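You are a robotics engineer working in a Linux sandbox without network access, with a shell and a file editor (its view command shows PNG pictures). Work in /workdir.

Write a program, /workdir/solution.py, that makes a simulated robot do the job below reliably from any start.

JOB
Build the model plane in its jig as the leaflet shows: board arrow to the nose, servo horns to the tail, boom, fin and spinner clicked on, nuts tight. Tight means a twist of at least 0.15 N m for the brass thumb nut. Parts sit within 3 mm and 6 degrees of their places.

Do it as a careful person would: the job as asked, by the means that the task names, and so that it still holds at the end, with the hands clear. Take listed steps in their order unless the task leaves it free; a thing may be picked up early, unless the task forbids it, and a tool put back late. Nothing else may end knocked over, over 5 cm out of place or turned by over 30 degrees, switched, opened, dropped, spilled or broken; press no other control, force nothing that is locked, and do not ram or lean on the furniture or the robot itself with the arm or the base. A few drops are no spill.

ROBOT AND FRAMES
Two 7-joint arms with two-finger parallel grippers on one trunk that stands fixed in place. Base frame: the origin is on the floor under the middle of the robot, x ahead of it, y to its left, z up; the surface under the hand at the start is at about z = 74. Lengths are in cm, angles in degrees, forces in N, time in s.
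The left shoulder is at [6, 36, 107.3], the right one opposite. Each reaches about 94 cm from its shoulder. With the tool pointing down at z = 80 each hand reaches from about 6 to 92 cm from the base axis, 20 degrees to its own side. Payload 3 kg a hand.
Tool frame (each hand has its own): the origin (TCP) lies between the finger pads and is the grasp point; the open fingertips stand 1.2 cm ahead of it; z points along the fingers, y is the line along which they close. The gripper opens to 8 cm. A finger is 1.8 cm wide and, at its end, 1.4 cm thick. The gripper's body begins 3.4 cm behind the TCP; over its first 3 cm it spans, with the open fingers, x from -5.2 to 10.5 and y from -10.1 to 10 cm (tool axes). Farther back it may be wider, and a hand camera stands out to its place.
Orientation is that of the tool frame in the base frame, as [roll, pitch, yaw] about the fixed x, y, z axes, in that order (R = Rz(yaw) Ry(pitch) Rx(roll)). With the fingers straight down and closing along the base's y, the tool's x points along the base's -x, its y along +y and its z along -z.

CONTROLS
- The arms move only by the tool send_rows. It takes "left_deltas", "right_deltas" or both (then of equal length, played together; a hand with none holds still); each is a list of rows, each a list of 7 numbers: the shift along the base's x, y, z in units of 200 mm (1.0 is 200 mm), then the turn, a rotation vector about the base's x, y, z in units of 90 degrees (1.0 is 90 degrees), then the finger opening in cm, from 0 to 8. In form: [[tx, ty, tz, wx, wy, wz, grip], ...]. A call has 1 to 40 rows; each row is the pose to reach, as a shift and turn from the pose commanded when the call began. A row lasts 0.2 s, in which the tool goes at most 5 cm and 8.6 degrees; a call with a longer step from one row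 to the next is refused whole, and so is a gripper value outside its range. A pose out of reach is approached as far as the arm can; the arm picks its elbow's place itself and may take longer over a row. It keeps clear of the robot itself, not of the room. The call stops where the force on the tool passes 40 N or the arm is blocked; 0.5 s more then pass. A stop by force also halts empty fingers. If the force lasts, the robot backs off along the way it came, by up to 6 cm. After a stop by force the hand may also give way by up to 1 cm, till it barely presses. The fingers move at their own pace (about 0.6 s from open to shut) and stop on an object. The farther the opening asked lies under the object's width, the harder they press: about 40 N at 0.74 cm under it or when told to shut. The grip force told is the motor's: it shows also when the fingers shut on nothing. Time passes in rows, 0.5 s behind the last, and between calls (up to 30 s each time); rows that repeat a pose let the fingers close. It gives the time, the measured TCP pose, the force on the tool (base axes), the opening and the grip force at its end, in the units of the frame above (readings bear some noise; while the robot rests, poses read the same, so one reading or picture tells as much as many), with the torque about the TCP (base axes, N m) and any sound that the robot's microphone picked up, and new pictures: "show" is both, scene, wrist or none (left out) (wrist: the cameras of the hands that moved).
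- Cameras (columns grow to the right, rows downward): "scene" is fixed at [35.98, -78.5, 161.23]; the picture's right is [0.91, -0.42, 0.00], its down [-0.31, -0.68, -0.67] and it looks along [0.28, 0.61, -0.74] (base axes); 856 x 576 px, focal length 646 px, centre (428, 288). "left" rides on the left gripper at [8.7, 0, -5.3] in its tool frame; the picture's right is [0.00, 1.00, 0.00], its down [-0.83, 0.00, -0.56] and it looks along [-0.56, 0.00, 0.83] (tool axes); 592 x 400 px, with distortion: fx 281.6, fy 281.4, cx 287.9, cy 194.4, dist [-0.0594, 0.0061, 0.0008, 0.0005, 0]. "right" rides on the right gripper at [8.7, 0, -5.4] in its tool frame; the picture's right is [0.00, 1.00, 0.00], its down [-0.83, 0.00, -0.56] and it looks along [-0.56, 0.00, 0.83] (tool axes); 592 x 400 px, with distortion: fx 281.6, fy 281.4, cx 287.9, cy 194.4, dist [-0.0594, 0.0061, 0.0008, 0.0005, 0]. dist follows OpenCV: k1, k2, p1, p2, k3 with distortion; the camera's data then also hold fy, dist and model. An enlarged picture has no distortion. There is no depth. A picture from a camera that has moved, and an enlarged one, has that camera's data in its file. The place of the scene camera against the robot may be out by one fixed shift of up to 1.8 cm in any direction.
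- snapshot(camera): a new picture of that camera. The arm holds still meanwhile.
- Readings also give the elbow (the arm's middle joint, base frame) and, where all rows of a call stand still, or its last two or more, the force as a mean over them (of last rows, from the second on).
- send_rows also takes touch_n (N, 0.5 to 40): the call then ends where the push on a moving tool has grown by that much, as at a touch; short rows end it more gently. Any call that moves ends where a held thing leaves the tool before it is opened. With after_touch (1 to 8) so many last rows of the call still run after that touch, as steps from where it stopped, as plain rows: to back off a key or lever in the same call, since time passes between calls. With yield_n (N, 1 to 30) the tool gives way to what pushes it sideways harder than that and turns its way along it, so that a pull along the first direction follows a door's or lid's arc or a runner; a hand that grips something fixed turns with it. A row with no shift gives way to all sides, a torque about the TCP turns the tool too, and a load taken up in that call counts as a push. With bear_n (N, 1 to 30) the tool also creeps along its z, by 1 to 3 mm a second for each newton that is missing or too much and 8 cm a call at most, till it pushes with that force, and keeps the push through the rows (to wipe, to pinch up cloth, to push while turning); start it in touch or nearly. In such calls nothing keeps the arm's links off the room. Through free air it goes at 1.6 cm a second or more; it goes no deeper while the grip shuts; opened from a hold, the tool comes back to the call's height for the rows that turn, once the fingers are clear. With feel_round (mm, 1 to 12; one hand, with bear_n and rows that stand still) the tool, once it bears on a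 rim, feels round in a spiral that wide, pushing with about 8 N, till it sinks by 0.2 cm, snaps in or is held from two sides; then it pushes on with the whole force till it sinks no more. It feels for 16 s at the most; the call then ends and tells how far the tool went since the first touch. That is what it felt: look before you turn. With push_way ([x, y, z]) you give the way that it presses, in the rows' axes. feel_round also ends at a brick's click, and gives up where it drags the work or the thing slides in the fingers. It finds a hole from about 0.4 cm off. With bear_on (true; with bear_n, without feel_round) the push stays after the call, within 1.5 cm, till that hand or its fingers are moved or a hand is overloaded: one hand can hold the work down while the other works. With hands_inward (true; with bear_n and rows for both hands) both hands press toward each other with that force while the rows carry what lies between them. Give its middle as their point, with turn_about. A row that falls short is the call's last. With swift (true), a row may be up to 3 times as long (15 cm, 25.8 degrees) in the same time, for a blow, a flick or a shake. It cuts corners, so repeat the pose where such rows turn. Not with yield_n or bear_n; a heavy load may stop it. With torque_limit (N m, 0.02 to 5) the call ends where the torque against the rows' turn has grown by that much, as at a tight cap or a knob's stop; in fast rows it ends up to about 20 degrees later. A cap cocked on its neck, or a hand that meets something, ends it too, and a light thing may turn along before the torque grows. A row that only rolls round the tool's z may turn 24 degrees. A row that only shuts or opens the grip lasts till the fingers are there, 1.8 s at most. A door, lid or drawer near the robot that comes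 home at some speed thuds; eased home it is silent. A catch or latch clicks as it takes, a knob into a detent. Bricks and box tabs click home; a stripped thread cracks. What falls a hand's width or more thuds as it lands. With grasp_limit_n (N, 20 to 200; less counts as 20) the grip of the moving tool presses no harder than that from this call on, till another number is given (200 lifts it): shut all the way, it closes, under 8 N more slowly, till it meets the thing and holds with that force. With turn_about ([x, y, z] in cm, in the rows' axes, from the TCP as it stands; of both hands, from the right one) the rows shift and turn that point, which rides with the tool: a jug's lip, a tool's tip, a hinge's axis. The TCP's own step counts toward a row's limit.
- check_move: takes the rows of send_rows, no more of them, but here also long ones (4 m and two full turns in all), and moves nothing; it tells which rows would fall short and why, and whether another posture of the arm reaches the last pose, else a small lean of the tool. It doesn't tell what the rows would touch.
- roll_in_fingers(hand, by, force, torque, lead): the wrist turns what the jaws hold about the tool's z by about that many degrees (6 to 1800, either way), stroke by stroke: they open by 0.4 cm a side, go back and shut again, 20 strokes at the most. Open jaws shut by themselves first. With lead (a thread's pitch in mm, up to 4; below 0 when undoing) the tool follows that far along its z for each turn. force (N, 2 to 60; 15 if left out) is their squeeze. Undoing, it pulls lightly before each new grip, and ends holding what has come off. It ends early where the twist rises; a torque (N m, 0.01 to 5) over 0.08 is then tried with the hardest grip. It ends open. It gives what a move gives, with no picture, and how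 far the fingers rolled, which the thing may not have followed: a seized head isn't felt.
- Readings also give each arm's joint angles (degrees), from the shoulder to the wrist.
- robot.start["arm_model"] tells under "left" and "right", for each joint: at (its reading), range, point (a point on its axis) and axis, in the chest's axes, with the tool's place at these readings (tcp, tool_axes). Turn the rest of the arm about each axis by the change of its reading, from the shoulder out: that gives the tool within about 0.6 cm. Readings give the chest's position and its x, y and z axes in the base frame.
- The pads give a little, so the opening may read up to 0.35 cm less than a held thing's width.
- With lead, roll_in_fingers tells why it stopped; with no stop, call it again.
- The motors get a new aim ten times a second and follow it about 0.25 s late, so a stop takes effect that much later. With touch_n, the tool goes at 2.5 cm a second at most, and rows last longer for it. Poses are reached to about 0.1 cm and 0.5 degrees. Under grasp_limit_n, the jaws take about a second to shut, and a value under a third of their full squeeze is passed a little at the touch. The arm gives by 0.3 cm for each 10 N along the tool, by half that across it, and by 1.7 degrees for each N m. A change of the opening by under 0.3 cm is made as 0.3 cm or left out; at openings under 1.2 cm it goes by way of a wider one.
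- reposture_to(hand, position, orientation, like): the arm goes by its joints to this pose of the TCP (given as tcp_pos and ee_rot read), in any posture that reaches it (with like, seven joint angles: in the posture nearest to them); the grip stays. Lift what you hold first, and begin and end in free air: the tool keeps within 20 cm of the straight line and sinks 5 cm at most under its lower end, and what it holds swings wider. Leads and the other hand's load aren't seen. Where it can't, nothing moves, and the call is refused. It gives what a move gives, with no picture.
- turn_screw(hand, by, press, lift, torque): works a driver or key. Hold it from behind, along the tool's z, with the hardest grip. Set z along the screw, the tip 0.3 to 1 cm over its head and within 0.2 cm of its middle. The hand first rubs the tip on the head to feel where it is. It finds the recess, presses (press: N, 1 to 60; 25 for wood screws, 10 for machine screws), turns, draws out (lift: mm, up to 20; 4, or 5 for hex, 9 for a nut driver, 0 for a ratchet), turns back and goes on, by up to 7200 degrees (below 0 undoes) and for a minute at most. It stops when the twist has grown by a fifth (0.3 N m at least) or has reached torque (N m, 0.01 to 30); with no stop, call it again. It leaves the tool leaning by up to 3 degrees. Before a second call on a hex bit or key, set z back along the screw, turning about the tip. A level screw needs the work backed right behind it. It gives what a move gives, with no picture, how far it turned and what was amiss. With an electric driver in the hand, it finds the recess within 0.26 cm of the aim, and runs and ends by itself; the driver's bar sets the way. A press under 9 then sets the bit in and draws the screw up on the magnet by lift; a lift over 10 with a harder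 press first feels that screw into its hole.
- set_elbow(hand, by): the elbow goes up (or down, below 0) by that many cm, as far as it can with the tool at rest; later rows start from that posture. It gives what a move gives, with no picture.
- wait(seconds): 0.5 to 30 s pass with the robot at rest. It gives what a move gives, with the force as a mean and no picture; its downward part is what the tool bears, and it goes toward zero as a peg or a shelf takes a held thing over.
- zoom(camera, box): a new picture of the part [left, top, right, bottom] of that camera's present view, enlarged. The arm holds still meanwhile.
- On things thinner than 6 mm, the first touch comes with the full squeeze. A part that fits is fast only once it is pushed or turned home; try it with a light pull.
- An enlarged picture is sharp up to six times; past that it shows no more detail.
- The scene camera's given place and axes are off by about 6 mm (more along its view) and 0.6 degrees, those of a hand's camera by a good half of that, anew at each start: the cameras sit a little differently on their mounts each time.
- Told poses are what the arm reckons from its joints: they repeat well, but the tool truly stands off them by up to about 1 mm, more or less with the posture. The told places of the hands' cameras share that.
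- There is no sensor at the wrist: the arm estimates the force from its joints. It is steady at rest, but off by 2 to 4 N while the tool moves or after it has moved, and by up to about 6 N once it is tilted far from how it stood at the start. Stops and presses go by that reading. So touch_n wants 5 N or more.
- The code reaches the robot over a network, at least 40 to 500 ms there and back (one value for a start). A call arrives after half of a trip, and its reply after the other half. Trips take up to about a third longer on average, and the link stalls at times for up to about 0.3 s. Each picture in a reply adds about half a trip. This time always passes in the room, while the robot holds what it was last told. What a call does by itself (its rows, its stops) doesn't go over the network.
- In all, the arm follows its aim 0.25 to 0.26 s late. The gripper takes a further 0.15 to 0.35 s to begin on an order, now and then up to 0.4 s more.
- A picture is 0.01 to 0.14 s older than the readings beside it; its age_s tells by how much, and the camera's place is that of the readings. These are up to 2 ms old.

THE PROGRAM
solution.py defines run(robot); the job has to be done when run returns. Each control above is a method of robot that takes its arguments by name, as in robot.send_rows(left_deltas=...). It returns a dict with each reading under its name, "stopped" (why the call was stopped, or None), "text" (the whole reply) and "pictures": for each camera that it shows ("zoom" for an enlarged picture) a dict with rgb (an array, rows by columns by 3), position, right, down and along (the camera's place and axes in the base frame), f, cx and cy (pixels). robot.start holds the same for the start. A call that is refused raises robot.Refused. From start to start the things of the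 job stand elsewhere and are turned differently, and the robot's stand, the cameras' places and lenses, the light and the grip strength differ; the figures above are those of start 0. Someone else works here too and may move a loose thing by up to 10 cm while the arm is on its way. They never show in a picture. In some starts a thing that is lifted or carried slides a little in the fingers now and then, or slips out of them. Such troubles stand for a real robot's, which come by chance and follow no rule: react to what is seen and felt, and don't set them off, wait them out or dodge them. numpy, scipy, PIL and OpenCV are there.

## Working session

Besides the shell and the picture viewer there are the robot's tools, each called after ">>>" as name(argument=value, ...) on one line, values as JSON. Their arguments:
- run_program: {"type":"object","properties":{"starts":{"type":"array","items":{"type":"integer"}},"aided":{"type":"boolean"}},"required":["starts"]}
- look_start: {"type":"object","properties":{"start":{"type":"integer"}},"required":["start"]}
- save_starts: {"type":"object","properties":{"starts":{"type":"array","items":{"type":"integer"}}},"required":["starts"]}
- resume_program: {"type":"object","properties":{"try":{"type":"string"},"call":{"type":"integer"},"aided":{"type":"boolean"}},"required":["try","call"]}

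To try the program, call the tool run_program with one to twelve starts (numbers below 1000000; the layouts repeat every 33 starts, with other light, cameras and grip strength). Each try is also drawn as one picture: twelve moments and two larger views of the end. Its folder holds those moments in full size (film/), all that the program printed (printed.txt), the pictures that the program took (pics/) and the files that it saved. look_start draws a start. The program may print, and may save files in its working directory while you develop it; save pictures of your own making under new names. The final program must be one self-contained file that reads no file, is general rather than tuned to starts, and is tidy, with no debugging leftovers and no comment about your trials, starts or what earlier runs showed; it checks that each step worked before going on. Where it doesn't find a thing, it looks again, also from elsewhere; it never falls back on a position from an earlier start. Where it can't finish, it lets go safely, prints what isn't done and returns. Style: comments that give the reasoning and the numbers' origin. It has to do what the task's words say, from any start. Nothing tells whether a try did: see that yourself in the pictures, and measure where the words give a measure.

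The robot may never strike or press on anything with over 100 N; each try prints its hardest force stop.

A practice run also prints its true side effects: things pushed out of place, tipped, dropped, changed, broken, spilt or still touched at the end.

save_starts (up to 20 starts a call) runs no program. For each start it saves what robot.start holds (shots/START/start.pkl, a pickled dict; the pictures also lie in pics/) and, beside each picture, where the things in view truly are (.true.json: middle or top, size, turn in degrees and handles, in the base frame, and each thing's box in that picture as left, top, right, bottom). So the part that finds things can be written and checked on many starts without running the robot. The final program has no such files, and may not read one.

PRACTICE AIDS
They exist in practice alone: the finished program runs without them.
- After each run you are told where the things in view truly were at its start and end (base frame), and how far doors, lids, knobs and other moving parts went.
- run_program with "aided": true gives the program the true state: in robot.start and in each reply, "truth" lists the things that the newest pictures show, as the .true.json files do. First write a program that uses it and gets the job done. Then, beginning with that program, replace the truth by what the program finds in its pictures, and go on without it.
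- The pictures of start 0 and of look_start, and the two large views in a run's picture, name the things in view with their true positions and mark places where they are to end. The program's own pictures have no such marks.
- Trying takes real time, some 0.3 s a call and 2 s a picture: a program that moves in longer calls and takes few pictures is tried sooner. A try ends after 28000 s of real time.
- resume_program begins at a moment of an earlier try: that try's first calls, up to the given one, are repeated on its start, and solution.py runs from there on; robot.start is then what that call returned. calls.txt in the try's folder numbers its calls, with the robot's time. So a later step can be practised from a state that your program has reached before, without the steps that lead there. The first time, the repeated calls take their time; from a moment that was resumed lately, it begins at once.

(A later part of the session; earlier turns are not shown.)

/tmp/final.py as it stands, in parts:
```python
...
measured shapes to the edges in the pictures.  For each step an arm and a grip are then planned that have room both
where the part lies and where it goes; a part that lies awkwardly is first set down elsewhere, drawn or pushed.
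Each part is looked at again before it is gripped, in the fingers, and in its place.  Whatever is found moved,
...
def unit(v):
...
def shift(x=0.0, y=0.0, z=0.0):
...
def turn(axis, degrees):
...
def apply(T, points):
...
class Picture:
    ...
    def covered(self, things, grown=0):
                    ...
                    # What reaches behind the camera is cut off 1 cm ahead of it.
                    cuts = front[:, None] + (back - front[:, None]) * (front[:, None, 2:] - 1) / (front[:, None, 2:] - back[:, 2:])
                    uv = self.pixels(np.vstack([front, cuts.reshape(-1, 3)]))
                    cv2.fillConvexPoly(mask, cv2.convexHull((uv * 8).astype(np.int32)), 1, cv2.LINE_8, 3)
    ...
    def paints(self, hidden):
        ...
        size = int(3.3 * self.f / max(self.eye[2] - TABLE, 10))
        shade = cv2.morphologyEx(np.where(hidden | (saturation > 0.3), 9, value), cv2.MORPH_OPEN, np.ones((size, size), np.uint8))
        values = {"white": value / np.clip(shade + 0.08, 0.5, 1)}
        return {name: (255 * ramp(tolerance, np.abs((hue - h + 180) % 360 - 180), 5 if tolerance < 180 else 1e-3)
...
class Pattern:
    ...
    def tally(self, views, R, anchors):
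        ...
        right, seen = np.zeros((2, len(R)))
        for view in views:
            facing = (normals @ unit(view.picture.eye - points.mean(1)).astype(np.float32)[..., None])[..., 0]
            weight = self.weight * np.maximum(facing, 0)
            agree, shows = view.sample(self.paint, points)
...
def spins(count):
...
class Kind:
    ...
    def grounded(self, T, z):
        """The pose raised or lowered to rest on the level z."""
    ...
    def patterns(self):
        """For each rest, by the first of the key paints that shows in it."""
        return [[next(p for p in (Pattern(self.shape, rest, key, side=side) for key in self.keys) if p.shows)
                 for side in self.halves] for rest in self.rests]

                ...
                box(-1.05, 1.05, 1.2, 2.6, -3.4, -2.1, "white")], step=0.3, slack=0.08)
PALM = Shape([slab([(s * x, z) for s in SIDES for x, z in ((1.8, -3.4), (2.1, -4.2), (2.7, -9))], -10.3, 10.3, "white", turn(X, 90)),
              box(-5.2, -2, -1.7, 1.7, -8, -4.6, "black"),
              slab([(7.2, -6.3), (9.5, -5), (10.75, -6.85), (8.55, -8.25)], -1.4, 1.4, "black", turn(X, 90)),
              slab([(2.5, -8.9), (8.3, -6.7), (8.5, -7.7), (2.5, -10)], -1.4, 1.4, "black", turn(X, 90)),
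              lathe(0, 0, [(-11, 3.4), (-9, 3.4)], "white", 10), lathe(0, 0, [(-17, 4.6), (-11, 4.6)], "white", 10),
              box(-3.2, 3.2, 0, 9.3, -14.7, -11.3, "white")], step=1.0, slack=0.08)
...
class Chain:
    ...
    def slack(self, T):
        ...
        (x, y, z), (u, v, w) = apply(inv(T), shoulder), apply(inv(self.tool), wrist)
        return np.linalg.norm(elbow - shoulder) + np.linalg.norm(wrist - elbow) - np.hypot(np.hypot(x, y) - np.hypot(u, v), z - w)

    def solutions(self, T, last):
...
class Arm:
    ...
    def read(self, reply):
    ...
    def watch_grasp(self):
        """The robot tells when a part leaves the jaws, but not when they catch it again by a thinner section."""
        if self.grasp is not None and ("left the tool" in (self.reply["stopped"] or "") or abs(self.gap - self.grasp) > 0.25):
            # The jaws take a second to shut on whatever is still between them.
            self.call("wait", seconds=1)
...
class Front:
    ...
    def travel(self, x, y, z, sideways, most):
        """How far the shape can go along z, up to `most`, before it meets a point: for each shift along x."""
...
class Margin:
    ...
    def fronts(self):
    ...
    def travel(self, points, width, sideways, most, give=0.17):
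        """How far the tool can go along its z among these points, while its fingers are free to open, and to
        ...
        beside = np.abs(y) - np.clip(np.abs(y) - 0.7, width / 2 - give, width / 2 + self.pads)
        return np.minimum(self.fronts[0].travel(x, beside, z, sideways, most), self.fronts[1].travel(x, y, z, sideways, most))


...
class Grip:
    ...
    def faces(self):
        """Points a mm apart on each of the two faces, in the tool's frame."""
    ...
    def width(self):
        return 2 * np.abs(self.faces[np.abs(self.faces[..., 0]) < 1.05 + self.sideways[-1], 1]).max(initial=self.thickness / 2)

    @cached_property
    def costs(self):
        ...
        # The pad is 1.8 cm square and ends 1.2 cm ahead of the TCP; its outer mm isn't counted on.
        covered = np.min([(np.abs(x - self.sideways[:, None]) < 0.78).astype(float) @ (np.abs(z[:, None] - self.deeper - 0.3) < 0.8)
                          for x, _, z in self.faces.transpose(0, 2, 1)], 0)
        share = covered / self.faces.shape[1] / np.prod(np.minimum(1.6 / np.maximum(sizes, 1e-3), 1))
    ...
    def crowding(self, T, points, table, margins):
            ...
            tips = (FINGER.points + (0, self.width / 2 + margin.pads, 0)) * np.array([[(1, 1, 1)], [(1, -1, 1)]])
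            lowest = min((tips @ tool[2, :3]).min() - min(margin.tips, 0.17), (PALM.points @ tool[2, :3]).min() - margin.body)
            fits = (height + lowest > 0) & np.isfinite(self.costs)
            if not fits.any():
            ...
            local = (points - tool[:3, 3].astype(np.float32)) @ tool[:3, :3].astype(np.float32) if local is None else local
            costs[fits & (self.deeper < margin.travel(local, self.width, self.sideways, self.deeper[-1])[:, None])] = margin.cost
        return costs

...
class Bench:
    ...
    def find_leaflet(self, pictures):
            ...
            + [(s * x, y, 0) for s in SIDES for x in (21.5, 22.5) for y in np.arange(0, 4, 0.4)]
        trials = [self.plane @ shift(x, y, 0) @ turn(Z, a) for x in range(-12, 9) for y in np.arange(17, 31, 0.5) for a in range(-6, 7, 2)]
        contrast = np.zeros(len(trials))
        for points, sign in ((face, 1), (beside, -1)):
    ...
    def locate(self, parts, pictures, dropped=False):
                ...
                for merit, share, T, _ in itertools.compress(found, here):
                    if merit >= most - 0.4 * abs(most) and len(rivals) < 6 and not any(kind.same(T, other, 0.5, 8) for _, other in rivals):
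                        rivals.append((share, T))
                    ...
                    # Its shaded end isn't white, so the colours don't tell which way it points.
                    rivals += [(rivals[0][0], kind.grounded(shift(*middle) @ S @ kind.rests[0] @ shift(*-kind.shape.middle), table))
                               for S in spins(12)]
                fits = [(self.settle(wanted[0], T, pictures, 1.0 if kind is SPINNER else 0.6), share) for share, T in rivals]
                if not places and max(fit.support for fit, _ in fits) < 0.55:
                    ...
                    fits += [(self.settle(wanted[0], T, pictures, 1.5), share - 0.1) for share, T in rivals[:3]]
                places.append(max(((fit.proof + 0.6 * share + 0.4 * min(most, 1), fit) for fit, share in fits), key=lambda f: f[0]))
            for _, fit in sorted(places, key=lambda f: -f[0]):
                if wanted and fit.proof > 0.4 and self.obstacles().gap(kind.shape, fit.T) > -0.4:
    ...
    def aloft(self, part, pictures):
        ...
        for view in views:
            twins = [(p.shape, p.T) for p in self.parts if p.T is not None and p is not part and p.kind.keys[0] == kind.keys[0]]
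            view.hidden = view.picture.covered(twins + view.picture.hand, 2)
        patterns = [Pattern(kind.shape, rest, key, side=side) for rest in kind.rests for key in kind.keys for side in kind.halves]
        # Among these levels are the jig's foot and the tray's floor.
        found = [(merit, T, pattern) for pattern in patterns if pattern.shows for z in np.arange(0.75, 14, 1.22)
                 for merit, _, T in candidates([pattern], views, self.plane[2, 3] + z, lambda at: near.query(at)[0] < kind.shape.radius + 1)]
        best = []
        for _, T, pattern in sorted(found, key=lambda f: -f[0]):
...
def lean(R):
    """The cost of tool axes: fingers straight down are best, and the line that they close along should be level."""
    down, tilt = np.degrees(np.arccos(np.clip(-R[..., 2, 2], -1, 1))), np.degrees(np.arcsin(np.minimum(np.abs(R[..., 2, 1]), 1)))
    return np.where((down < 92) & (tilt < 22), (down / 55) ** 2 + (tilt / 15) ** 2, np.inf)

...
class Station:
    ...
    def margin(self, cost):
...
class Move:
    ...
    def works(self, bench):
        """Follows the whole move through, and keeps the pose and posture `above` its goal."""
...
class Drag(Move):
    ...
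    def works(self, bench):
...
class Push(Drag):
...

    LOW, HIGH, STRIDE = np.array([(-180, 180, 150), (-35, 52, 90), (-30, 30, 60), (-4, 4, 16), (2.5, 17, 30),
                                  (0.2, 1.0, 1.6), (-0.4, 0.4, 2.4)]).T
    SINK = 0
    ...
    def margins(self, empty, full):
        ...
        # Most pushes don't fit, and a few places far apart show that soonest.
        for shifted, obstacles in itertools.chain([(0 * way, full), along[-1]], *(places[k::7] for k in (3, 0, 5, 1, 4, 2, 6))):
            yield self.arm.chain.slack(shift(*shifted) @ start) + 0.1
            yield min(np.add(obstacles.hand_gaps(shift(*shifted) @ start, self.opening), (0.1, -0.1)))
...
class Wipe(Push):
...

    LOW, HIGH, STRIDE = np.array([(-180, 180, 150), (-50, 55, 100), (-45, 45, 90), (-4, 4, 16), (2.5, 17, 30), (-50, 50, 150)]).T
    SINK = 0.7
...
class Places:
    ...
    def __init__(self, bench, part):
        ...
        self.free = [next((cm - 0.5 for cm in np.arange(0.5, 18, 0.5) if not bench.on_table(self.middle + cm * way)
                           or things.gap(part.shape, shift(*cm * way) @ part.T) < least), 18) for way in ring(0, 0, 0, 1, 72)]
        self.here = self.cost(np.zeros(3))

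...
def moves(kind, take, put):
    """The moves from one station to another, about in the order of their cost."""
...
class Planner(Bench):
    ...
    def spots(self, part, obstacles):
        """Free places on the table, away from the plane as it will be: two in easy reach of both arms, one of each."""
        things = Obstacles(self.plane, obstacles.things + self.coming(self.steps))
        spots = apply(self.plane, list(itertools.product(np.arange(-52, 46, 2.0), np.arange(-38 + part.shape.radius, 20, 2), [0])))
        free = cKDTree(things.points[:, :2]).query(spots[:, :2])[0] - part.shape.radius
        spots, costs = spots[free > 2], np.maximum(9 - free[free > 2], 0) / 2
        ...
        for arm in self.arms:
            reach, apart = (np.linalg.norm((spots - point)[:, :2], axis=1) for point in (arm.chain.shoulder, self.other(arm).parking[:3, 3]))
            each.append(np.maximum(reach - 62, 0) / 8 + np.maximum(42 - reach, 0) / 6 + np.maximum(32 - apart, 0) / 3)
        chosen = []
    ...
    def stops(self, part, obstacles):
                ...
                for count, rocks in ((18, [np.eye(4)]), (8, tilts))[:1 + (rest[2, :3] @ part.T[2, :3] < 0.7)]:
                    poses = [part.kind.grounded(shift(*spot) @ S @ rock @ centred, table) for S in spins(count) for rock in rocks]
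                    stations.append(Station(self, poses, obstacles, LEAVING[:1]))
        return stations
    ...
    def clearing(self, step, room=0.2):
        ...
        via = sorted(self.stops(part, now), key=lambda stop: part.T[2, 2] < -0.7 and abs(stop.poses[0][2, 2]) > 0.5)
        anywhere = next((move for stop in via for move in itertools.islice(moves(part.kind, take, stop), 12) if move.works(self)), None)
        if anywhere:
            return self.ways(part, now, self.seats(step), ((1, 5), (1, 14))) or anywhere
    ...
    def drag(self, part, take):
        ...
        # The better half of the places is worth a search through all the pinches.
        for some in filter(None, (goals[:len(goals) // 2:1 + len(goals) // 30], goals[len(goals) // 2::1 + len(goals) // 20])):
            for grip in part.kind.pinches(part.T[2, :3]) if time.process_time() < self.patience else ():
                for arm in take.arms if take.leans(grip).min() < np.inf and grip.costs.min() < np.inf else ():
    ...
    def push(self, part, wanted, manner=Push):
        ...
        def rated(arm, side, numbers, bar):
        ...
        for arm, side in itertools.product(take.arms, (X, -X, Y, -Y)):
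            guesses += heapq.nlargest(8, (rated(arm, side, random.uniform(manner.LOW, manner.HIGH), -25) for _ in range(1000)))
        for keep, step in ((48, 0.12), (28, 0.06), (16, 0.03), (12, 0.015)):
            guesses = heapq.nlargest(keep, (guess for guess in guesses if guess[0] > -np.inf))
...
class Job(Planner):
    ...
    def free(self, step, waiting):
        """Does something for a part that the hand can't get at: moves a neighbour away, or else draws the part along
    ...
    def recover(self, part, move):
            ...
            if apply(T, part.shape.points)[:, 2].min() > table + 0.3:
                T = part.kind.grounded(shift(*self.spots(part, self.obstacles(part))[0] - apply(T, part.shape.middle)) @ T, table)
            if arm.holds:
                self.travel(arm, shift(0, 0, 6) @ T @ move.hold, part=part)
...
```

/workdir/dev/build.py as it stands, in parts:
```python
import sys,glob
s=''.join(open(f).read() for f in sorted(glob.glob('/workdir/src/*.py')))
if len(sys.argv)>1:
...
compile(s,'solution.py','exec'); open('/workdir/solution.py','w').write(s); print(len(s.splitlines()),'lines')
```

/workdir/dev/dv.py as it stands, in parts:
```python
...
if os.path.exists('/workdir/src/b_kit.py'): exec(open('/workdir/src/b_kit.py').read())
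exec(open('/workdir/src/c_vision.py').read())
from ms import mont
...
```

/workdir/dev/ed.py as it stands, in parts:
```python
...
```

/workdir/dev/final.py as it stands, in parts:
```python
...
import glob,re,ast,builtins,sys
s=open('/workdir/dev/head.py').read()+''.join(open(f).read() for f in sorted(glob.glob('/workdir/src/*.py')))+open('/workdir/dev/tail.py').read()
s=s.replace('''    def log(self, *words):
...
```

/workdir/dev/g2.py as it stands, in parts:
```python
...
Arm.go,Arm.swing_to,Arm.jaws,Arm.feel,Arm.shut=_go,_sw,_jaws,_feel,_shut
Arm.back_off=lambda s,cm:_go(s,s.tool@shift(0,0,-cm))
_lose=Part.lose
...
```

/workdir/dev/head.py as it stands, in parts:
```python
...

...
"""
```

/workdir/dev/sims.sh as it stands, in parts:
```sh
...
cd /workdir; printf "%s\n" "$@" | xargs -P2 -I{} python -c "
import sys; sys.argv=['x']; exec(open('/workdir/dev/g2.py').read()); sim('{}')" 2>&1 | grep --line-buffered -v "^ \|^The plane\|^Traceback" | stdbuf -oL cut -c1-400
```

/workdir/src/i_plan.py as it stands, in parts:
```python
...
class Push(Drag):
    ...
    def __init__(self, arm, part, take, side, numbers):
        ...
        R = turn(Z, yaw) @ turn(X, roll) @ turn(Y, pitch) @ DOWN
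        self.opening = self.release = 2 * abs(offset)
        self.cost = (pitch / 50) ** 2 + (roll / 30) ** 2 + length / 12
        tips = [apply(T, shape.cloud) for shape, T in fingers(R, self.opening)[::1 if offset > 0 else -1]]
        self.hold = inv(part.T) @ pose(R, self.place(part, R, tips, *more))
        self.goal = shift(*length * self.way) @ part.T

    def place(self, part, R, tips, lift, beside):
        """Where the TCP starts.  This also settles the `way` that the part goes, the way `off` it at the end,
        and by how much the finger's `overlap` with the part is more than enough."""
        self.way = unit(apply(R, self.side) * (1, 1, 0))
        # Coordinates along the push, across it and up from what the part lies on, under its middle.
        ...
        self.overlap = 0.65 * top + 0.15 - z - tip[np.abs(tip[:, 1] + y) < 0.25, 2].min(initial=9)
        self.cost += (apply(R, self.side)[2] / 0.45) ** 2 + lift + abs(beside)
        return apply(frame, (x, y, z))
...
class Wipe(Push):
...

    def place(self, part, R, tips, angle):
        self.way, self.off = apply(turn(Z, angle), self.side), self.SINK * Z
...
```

```bash
cd /workdir && python - <<'E'
exec(open('/workdir/dev/ed.py').read())
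sub('c_vision','''                    cuts = front[:, None] + (back - front[:, None]) * (front[:, None, 2:] - 1) / (front[:, None, 2:] - back[:, 2:])
''','''                    ends = front[:, None]
                    cuts = ends + (back - ends) * (ends[..., 2:] - 1) / (ends[..., 2:] - back[:, 2:])
''')
sub('c_vision','''        shade = cv2.morphologyEx(np.where(hidden | (saturation > 0.3), 9, value), cv2.MORPH_OPEN, np.ones((size, size), np.uint8))
''','''        greys = np.where(hidden | (saturation > 0.3), 9, value)
        shade = cv2.morphologyEx(greys, cv2.MORPH_OPEN, np.ones((size, size), np.uint8))
''')
sub('e_chain','''(2.7, -9))], -10.3, 10.3, "white", turn(X, 90)),''','''(2.7, -9))],
                   -10.3, 10.3, "white", turn(X, 90)),''')
sub('e_chain','''        return np.linalg.norm(elbow - shoulder) + np.linalg.norm(wrist - elbow) - np.hypot(np.hypot(x, y) - np.hypot(u, v), z - w)
''','''        stretched = np.linalg.norm(elbow - shoulder) + np.linalg.norm(wrist - elbow)
        return stretched - np.hypot(np.hypot(x, y) - np.hypot(u, v), z - w)
''')
sub('f_arm','''        if self.grasp is not None and ("left the tool" in (self.reply["stopped"] or "") or abs(self.gap - self.grasp) > 0.25):
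''','''        told = "left the tool" in (self.reply["stopped"] or "")
        if self.grasp is not None and (told or abs(self.gap - self.grasp) > 0.25):
''')
sub('g_grip','''        return np.minimum(self.fronts[0].travel(x, beside, z, sideways, most), self.fronts[1].travel(x, y, z, sideways, most))
''','''        finger, palm = self.fronts
        return np.minimum(finger.travel(x, beside, z, sideways, most), palm.travel(x, y, z, sideways, most))
''')
sub('g_grip','''        return 2 * np.abs(self.faces[np.abs(self.faces[..., 0]) < 1.05 + self.sideways[-1], 1]).max(initial=self.thickness / 2)
''','''        between_pads = np.abs(self.faces[..., 0]) < 1.05 + self.sideways[-1]
        return 2 * np.abs(self.faces[between_pads, 1]).max(initial=self.thickness / 2)
''')
sub('g_grip','''.astype(float) @ (np.abs(z[:, None] - self.deeper - 0.3) < 0.8)
                          for x''','''.astype(float)
                          @ (np.abs(z[:, None] - self.deeper - 0.3) < 0.8) for x''')
sub('g_grip','''min(margin.tips, 0.17), (PALM.points''','''min(margin.tips, 0.17),
                         (PALM.points''')
sub('g_grip','''            costs[fits & (self.deeper < margin.travel(local, self.width, self.sideways, self.deeper[-1])[:, None])] = margin.cost
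''','''            free = margin.travel(local, self.width, self.sideways, self.deeper[-1])
            costs[fits & (self.deeper < free[:, None])] = margin.cost
''')
sub('h_bench','''@ turn(Z, a) for x in range(-12, 9)''','''@ turn(Z, a)
                  for x in range(-12, 9)''')
sub('h_bench','''and len(rivals) < 6 and not any''','''and len(rivals) < 6 \\
                            and not any''')
sub('h_bench','''                    rivals += [(rivals[0][0], kind.grounded(shift(*middle) @ S @ kind.rests[0] @ shift(*-kind.shape.middle), table))
                               for S in spins(12)]
''','''                    lying = kind.rests[0] @ shift(*-kind.shape.middle)
                    rivals += [(rivals[0][0], kind.grounded(shift(*middle) @ S @ lying, table)) for S in spins(12)]
''')
sub('h_bench','''                places.append(max(((fit.proof + 0.6 * share + 0.4 * min(most, 1), fit) for fit, share in fits), key=lambda f: f[0]))
''','''                scores = [(fit.proof + 0.6 * share + 0.4 * min(most, 1), fit) for fit, share in fits]
                places.append(max(scores, key=lambda score: score[0]))
''')
sub('h_bench','''        for view in views:
            twins = [(p.shape, p.T) for p in self.parts if p.T is not None and p is not part and p.kind.keys[0] == kind.keys[0]]
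''','''        twins = [(p.shape, p.T) for p in self.parts if p.T is not None and p is not part and p.kind.keys[0] == kind.keys[0]]
        for view in views:
''')
sub('h_bench','''side=side) for rest in kind.rests for key in kind.keys for side in kind.halves]''','''side=side)
                    for rest in kind.rests for key in kind.keys for side in kind.halves]''')
sub('h_bench','''self.plane[2, 3] + z, lambda at:''','''self.plane[2, 3] + z,
                                               lambda at:''')
sub('i_plan','''    down, tilt = np.degrees(np.arccos(np.clip(-R[..., 2, 2], -1, 1))), np.degrees(np.arcsin(np.minimum(np.abs(R[..., 2, 1]), 1)))
''','''    down = np.degrees(np.arccos(np.clip(-R[..., 2, 2], -1, 1)))
    tilt = np.degrees(np.arcsin(np.minimum(np.abs(R[..., 2, 1]), 1)))
''')
sub('i_plan','''        for shifted, obstacles in itertools.chain([(0 * way, full), along[-1]], *(places[k::7] for k in (3, 0, 5, 1, 4, 2, 6))):
''','''        spread = (places[k::7] for k in (3, 0, 5, 1, 4, 2, 6))
        for shifted, obstacles in itertools.chain([(0 * way, full), along[-1]], *spread):
''')
sub('i_plan','''(-4, 4, 16), (2.5, 17, 30), (-50, 50, 150)]).T''','''(-4, 4, 16), (2.5, 17, 30),
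                                  (-50, 50, 150)]).T''')
sub('i_plan','''< least), 18) for way in ring''','''< least), 18)
                     for way in ring''')
sub('i_plan','''        spots = apply(self.plane, list(itertools.product(np.arange(-52, 46, 2.0), np.arange(-38 + part.shape.radius, 20, 2), [0])))
''','''        spots = apply(self.plane, [(x, y, 0) for x in range(-52, 46, 2) for y in np.arange(part.shape.radius - 38, 20, 2)])
''')
sub('i_plan','''axis=1) for point in (arm.chain.shoulder, self.other''','''axis=1)
                            for point in (arm.chain.shoulder, self.other''')
sub('i_plan','''centred, table) for S in spins(count)''','''centred, table)
                             for S in spins(count)''')
sub('i_plan','''        anywhere = next((move for stop in via for move in itertools.islice(moves(part.kind, take, stop), 12) if move.works(self)), None)
''','''        best = (move for stop in via for move in itertools.islice(moves(part.kind, take, stop), 12))
        anywhere = next((move for move in best if move.works(self)), None)
''')
sub('i_plan','''        for some in filter(None, (goals[:len(goals) // 2:1 + len(goals) // 30], goals[len(goals) // 2::1 + len(goals) // 20])):
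''','''        half = len(goals) // 2
        for some in filter(None, (goals[:half:1 + half // 15], goals[half::1 + half // 10])):
''')
sub('i_plan','''            guesses += heapq.nlargest(8, (rated(arm, side, random.uniform(manner.LOW, manner.HIGH), -25) for _ in range(1000)))
''','''            strewn = random.uniform(manner.LOW, manner.HIGH, (1000, count))
            guesses += heapq.nlargest(8, (rated(arm, side, numbers, -25) for numbers in strewn))
''')
sub('j_job','''                T = part.kind.grounded(shift(*self.spots(part, self.obstacles(part))[0] - apply(T, part.shape.middle)) @ T, table)
''','''                spot = self.spots(part, self.obstacles(part))[0]
                T = part.kind.grounded(shift(*spot - apply(T, part.shape.middle)) @ T, table)
''')
sub('/workdir/dev/head.py','drawn or pushed.','drawn or pushed out.')
E
python dev/final.py /tmp/final.py; awk 'length>125 {print FNR": "length": "$0}' /tmp/final.py; grep -n "#\|\"\"\"" /tmp/final.py | grep -i "tried\|trial\|start\b\|starts\|run\b\|runs\|seen\|earlier\|test" | cut -c1-190
```

```text
unused in place {'R'}
never used: set() attributes: set()
unknown: set()
2660 lines, longest 125
648:        """The best of many trial nudges, lest an edge be drawn to its neighbour."""
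929:    """One part's place, as a pose in the frame of what it goes on: an earlier step's part, or else the fuselage.
1090:    """A step went wrong and may be tried again; the message says what was seen or felt."""
1467:        """Poses and postures that lead from start to end, or None.  The first and the last leg are straight; between
1784:        What has gone wrong twice isn't tried a third time."""
1857:        """Where the TCP starts.  This also settles the `way` that the part goes, the way `off` it at the end,
1953:        """A part that is pushed may veer by some 10 degrees: the cost of what it would then run into."""
2277:            # The plane is in the camera's way, or a part in its place shows edge on: what was seen before has to do.
2438:        """Runs a nut down its 1 mm thread.  0.25 N m leaves room for the wrist's error over the 0.15 asked for."""
```

```bash
cd /workdir && timeout 560 tail --pid=$(pgrep -f "xargs -P2" | head -1) -f /dev/null; cat sims.out
```

```text
AttributeError: 'Arm' object has no attribute 'force'
AttributeError: 'Arm' object has no attribute 'force'
AttributeError: 'Arm' object has no attribute 'force'
AttributeError: 'Arm' object has no attribute 'force'
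AttributeError: 'Arm' object has no attribute 'force'
AttributeError: 'Arm' object has no attribute 'force'
AttributeError: 'Arm' object has no attribute 'force'
AttributeError: 'Fake' object has no attribute 'send_rows'
AttributeError: 'Arm' object has no attribute 'force'
AttributeError: 'Arm' object has no attribute 'force'
AttributeError: 'Arm' object has no attribute 'force'
AttributeError: 'Arm' object has no attribute 'force'
```

```bash
cd /workdir && python - <<'E'
exec(open('/workdir/dev/ed.py').read())
sub('i_plan','''        self.opening = self.release = 2 * abs(offset)
        self.cost =''','''        self.opening = self.release = 2 * abs(offset)
        self.facing, self.cost = apply(R, side),''')
sub('i_plan','self.place(part, R, tips, *more)','self.place(part, tips, *more)')
sub('i_plan','def place(self, part, R, tips, lift, beside)','def place(self, part, tips, lift, beside)')
sub('i_plan','def place(self, part, R, tips, angle)','def place(self, part, tips, angle)')
sub('i_plan','unit(apply(R, self.side) * (1, 1, 0))','unit(self.facing * (1, 1, 0))')
sub('i_plan','(apply(R, self.side)[2] / 0.45)','(self.facing[2] / 0.45)')
sub('/workdir/dev/g2.py',"Arm.back_off=lambda","Arm.force=0; Arm.bear=lambda s,*a,**k:None\nArm.back_off=lambda")
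E
rm -r bak/c15; cp -r src bak/c15;  (SRC=/workdir/bak/c15 nohup dev/sims.sh 039_start137 044_start170 039_start132 039_start135 039_start153 043_start138 044_start141 043_start142 043_start146 043_start149 044_start150 043_start152 > sims.out 2>&1 &); sed -n '/^class Push/,/^class Places/p' src/i_plan.py | head -40; timeout 560 tail --pid=$(pgrep -f "xargs -P2" | head -1) -f /dev/null; cat sims.out
```

```text
class Push(Drag):
    """A finger pushes a part along the table with one of its four sides.  With the jaws open, most of the gripper's
    body stands to one side of that finger, so this works in corners where no grip does.

    The `numbers` are the tool's yaw, pitch and roll, the finger's place along the tool's y, the length of the push,
    and how high the tip stays over the table and how far beside the part's middle.  Each has a range and a stride."""

    LOW, HIGH, STRIDE = np.array([(-180, 180, 150), (-35, 52, 90), (-30, 30, 60), (-4, 4, 16), (2.5, 17, 30),
                                  (0.2, 1.0, 1.6), (-0.4, 0.4, 2.4)]).T
    SINK = 0

    def __init__(self, arm, part, take, side, numbers):
        self.arm, self.shape, self.source, self.take, self.put = arm, part.shape, part.T, take, take
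        self.side, self.numbers, self.site = side, numbers, part.shape.middle
        yaw, pitch, roll, offset, length, *more = numbers
        R = turn(Z, yaw) @ turn(X, roll) @ turn(Y, pitch) @ DOWN
        self.opening = self.release = 2 * abs(offset)
        self.facing, self.cost = apply(R, side), (pitch / 50) ** 2 + (roll / 30) ** 2 + length / 12
        tips = [apply(T, shape.cloud) for shape, T in fingers(R, self.opening)[::1 if offset > 0 else -1]]
        self.hold = inv(part.T) @ pose(R, self.place(part, tips, *more))
        self.goal = shift(*length * self.way) @ part.T

    def place(self, part, tips, lift, beside):
        """Where the TCP starts.  This also settles the `way` that the part goes, the way `off` it at the end,
        and by how much the finger's `overlap` with the part is more than enough."""
        self.way = unit(self.facing * (1, 1, 0))
        # Coordinates along the push, across it and up from what the part lies on, under its middle.
        frame = pose(np.c_[self.way, np.cross(Z, self.way), Z], np.r_[apply(part.T, self.site)[:2], part.level])
        body, tip = apply(inv(frame) @ part.T, part.shape.cloud), tips[0] @ frame[:3, :3]
        body = body[np.abs(body[:, 1]) < 1]
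        z, lowest, top = lift - np.min(tips, (0, 1))[2], tip[:, 2].min(), body[:, 2].max(initial=0)
        face = tip[tip[:, 2] < lowest + np.clip(top - lowest - z, 0.3, 1.5)]
        x, y, self.off = body[:, 0].min(initial=0) - 0.45 - face[:, 0].max(), beside - face[:, 1].mean(), -0.4 * self.way
        # A part that is only caught by its upper third rolls aside, and a side that slants may tip it or ride up on it.
        self.overlap = 0.65 * top + 0.15 - z - tip[np.abs(tip[:, 1] + y) < 0.25, 2].min(initial=9)
        self.cost += (self.facing[2] / 0.45) ** 2 + lift + abs(beside)
        return apply(frame, (x, y, z))

    def margins(self, empty, full):
        """The room to spare at places along the way, among obstacles without the part and with it."""
044_start170 434s 32 moves ok [8s bridge drag l c4.1] [3s motor drag r c2.7] [42s propeller push l c1.6] [175s spinner] [98s spinner blocked by red-tipped] [59s spinner push r c2.5] [2s boom move l c5.5]
039_start137 453s 31 moves ok [4s motor drag r c5.3] [45s propeller push l c1.3] [185s spinner] [97s spinner blocked by red-tipped] [67s spinner push r c3.8] [2s boom move l c7.4] [1s bridge mount l c7.0]
039_start132 122s 29 moves ok [61s thumb nut push l c1.6]
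```

```bash
cd /workdir && timeout 575 tail --pid=$(pgrep -f "xargs -P2" | head -1) -f /dev/null; tail -n +4 sims.out
```

```text
039_start153 78s 26 moves ok [8s bridge drag l c2.5] [37s propeller push l c2.4]
039_start135 200s 30 moves ok [55s spacer push l c3.9] [6s spinner drag r c6.1] [53s spinner blocked by red-tipped] [41s spinner push r c1.3] [3s boom move l c5.2]
044_start141 98s 28 moves ok [48s spacer push r c1.7] [6s motor drag l c5.3]
043_start138 260s 30 moves ok [5s bridge drag l c4.6] [139s thumb nut] [21s propeller push l c2.1] [59s spinner push l c1.9] [3s boom move l c5.1] [4s fin move r c6.1]
043_start142 161s 31 moves ok [3s servo drag l c3.5] [60s spacer push l c1.4] [56s spinner push l c2.8] [1s spinner drag l c4.1] [2s boom move l c5.1]
043_start146 113s 31 moves ok [7s motor drag r c3.4] [2s propeller drag l c2.5] [42s spinner push r c1.7]
043_start149 99s 27 moves ok [53s spacer push r c4.9]
044_start150 89s 26 moves ok [56s spinner push l c2.0] [3s boom move l c5.7]
```

```bash
cd /workdir && timeout 200 tail --pid=$(pgrep -f "xargs -P2" | head -1) -f /dev/null; tail -n 1 sims.out; python dev/build.py s3.py; cat dev/lg2.sh
```

```text
043_start152 195s 31 moves ok [57s spacer push l c1.5] [58s spinner push l c1.9] [9s boom drag l c8.2]
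2754 lines
#!/bin/bash
# compact log: run [from [to]]
awk -v a=${2:-0} -v b=${3:-99999} '$1>=a && $1<=b' runs/$1*/log.txt | grep -E "DROP|aloft|TROUBLE|FAILED|blocked| (mount|move|push|drag|stick|rake) |  seat" | sed -E 's/ +/ /g; s/([0-9]\.[0-9]{2})[0-9]+/\1/g; s/; the commanded.*//' | cut -c1-${W:-130}
```

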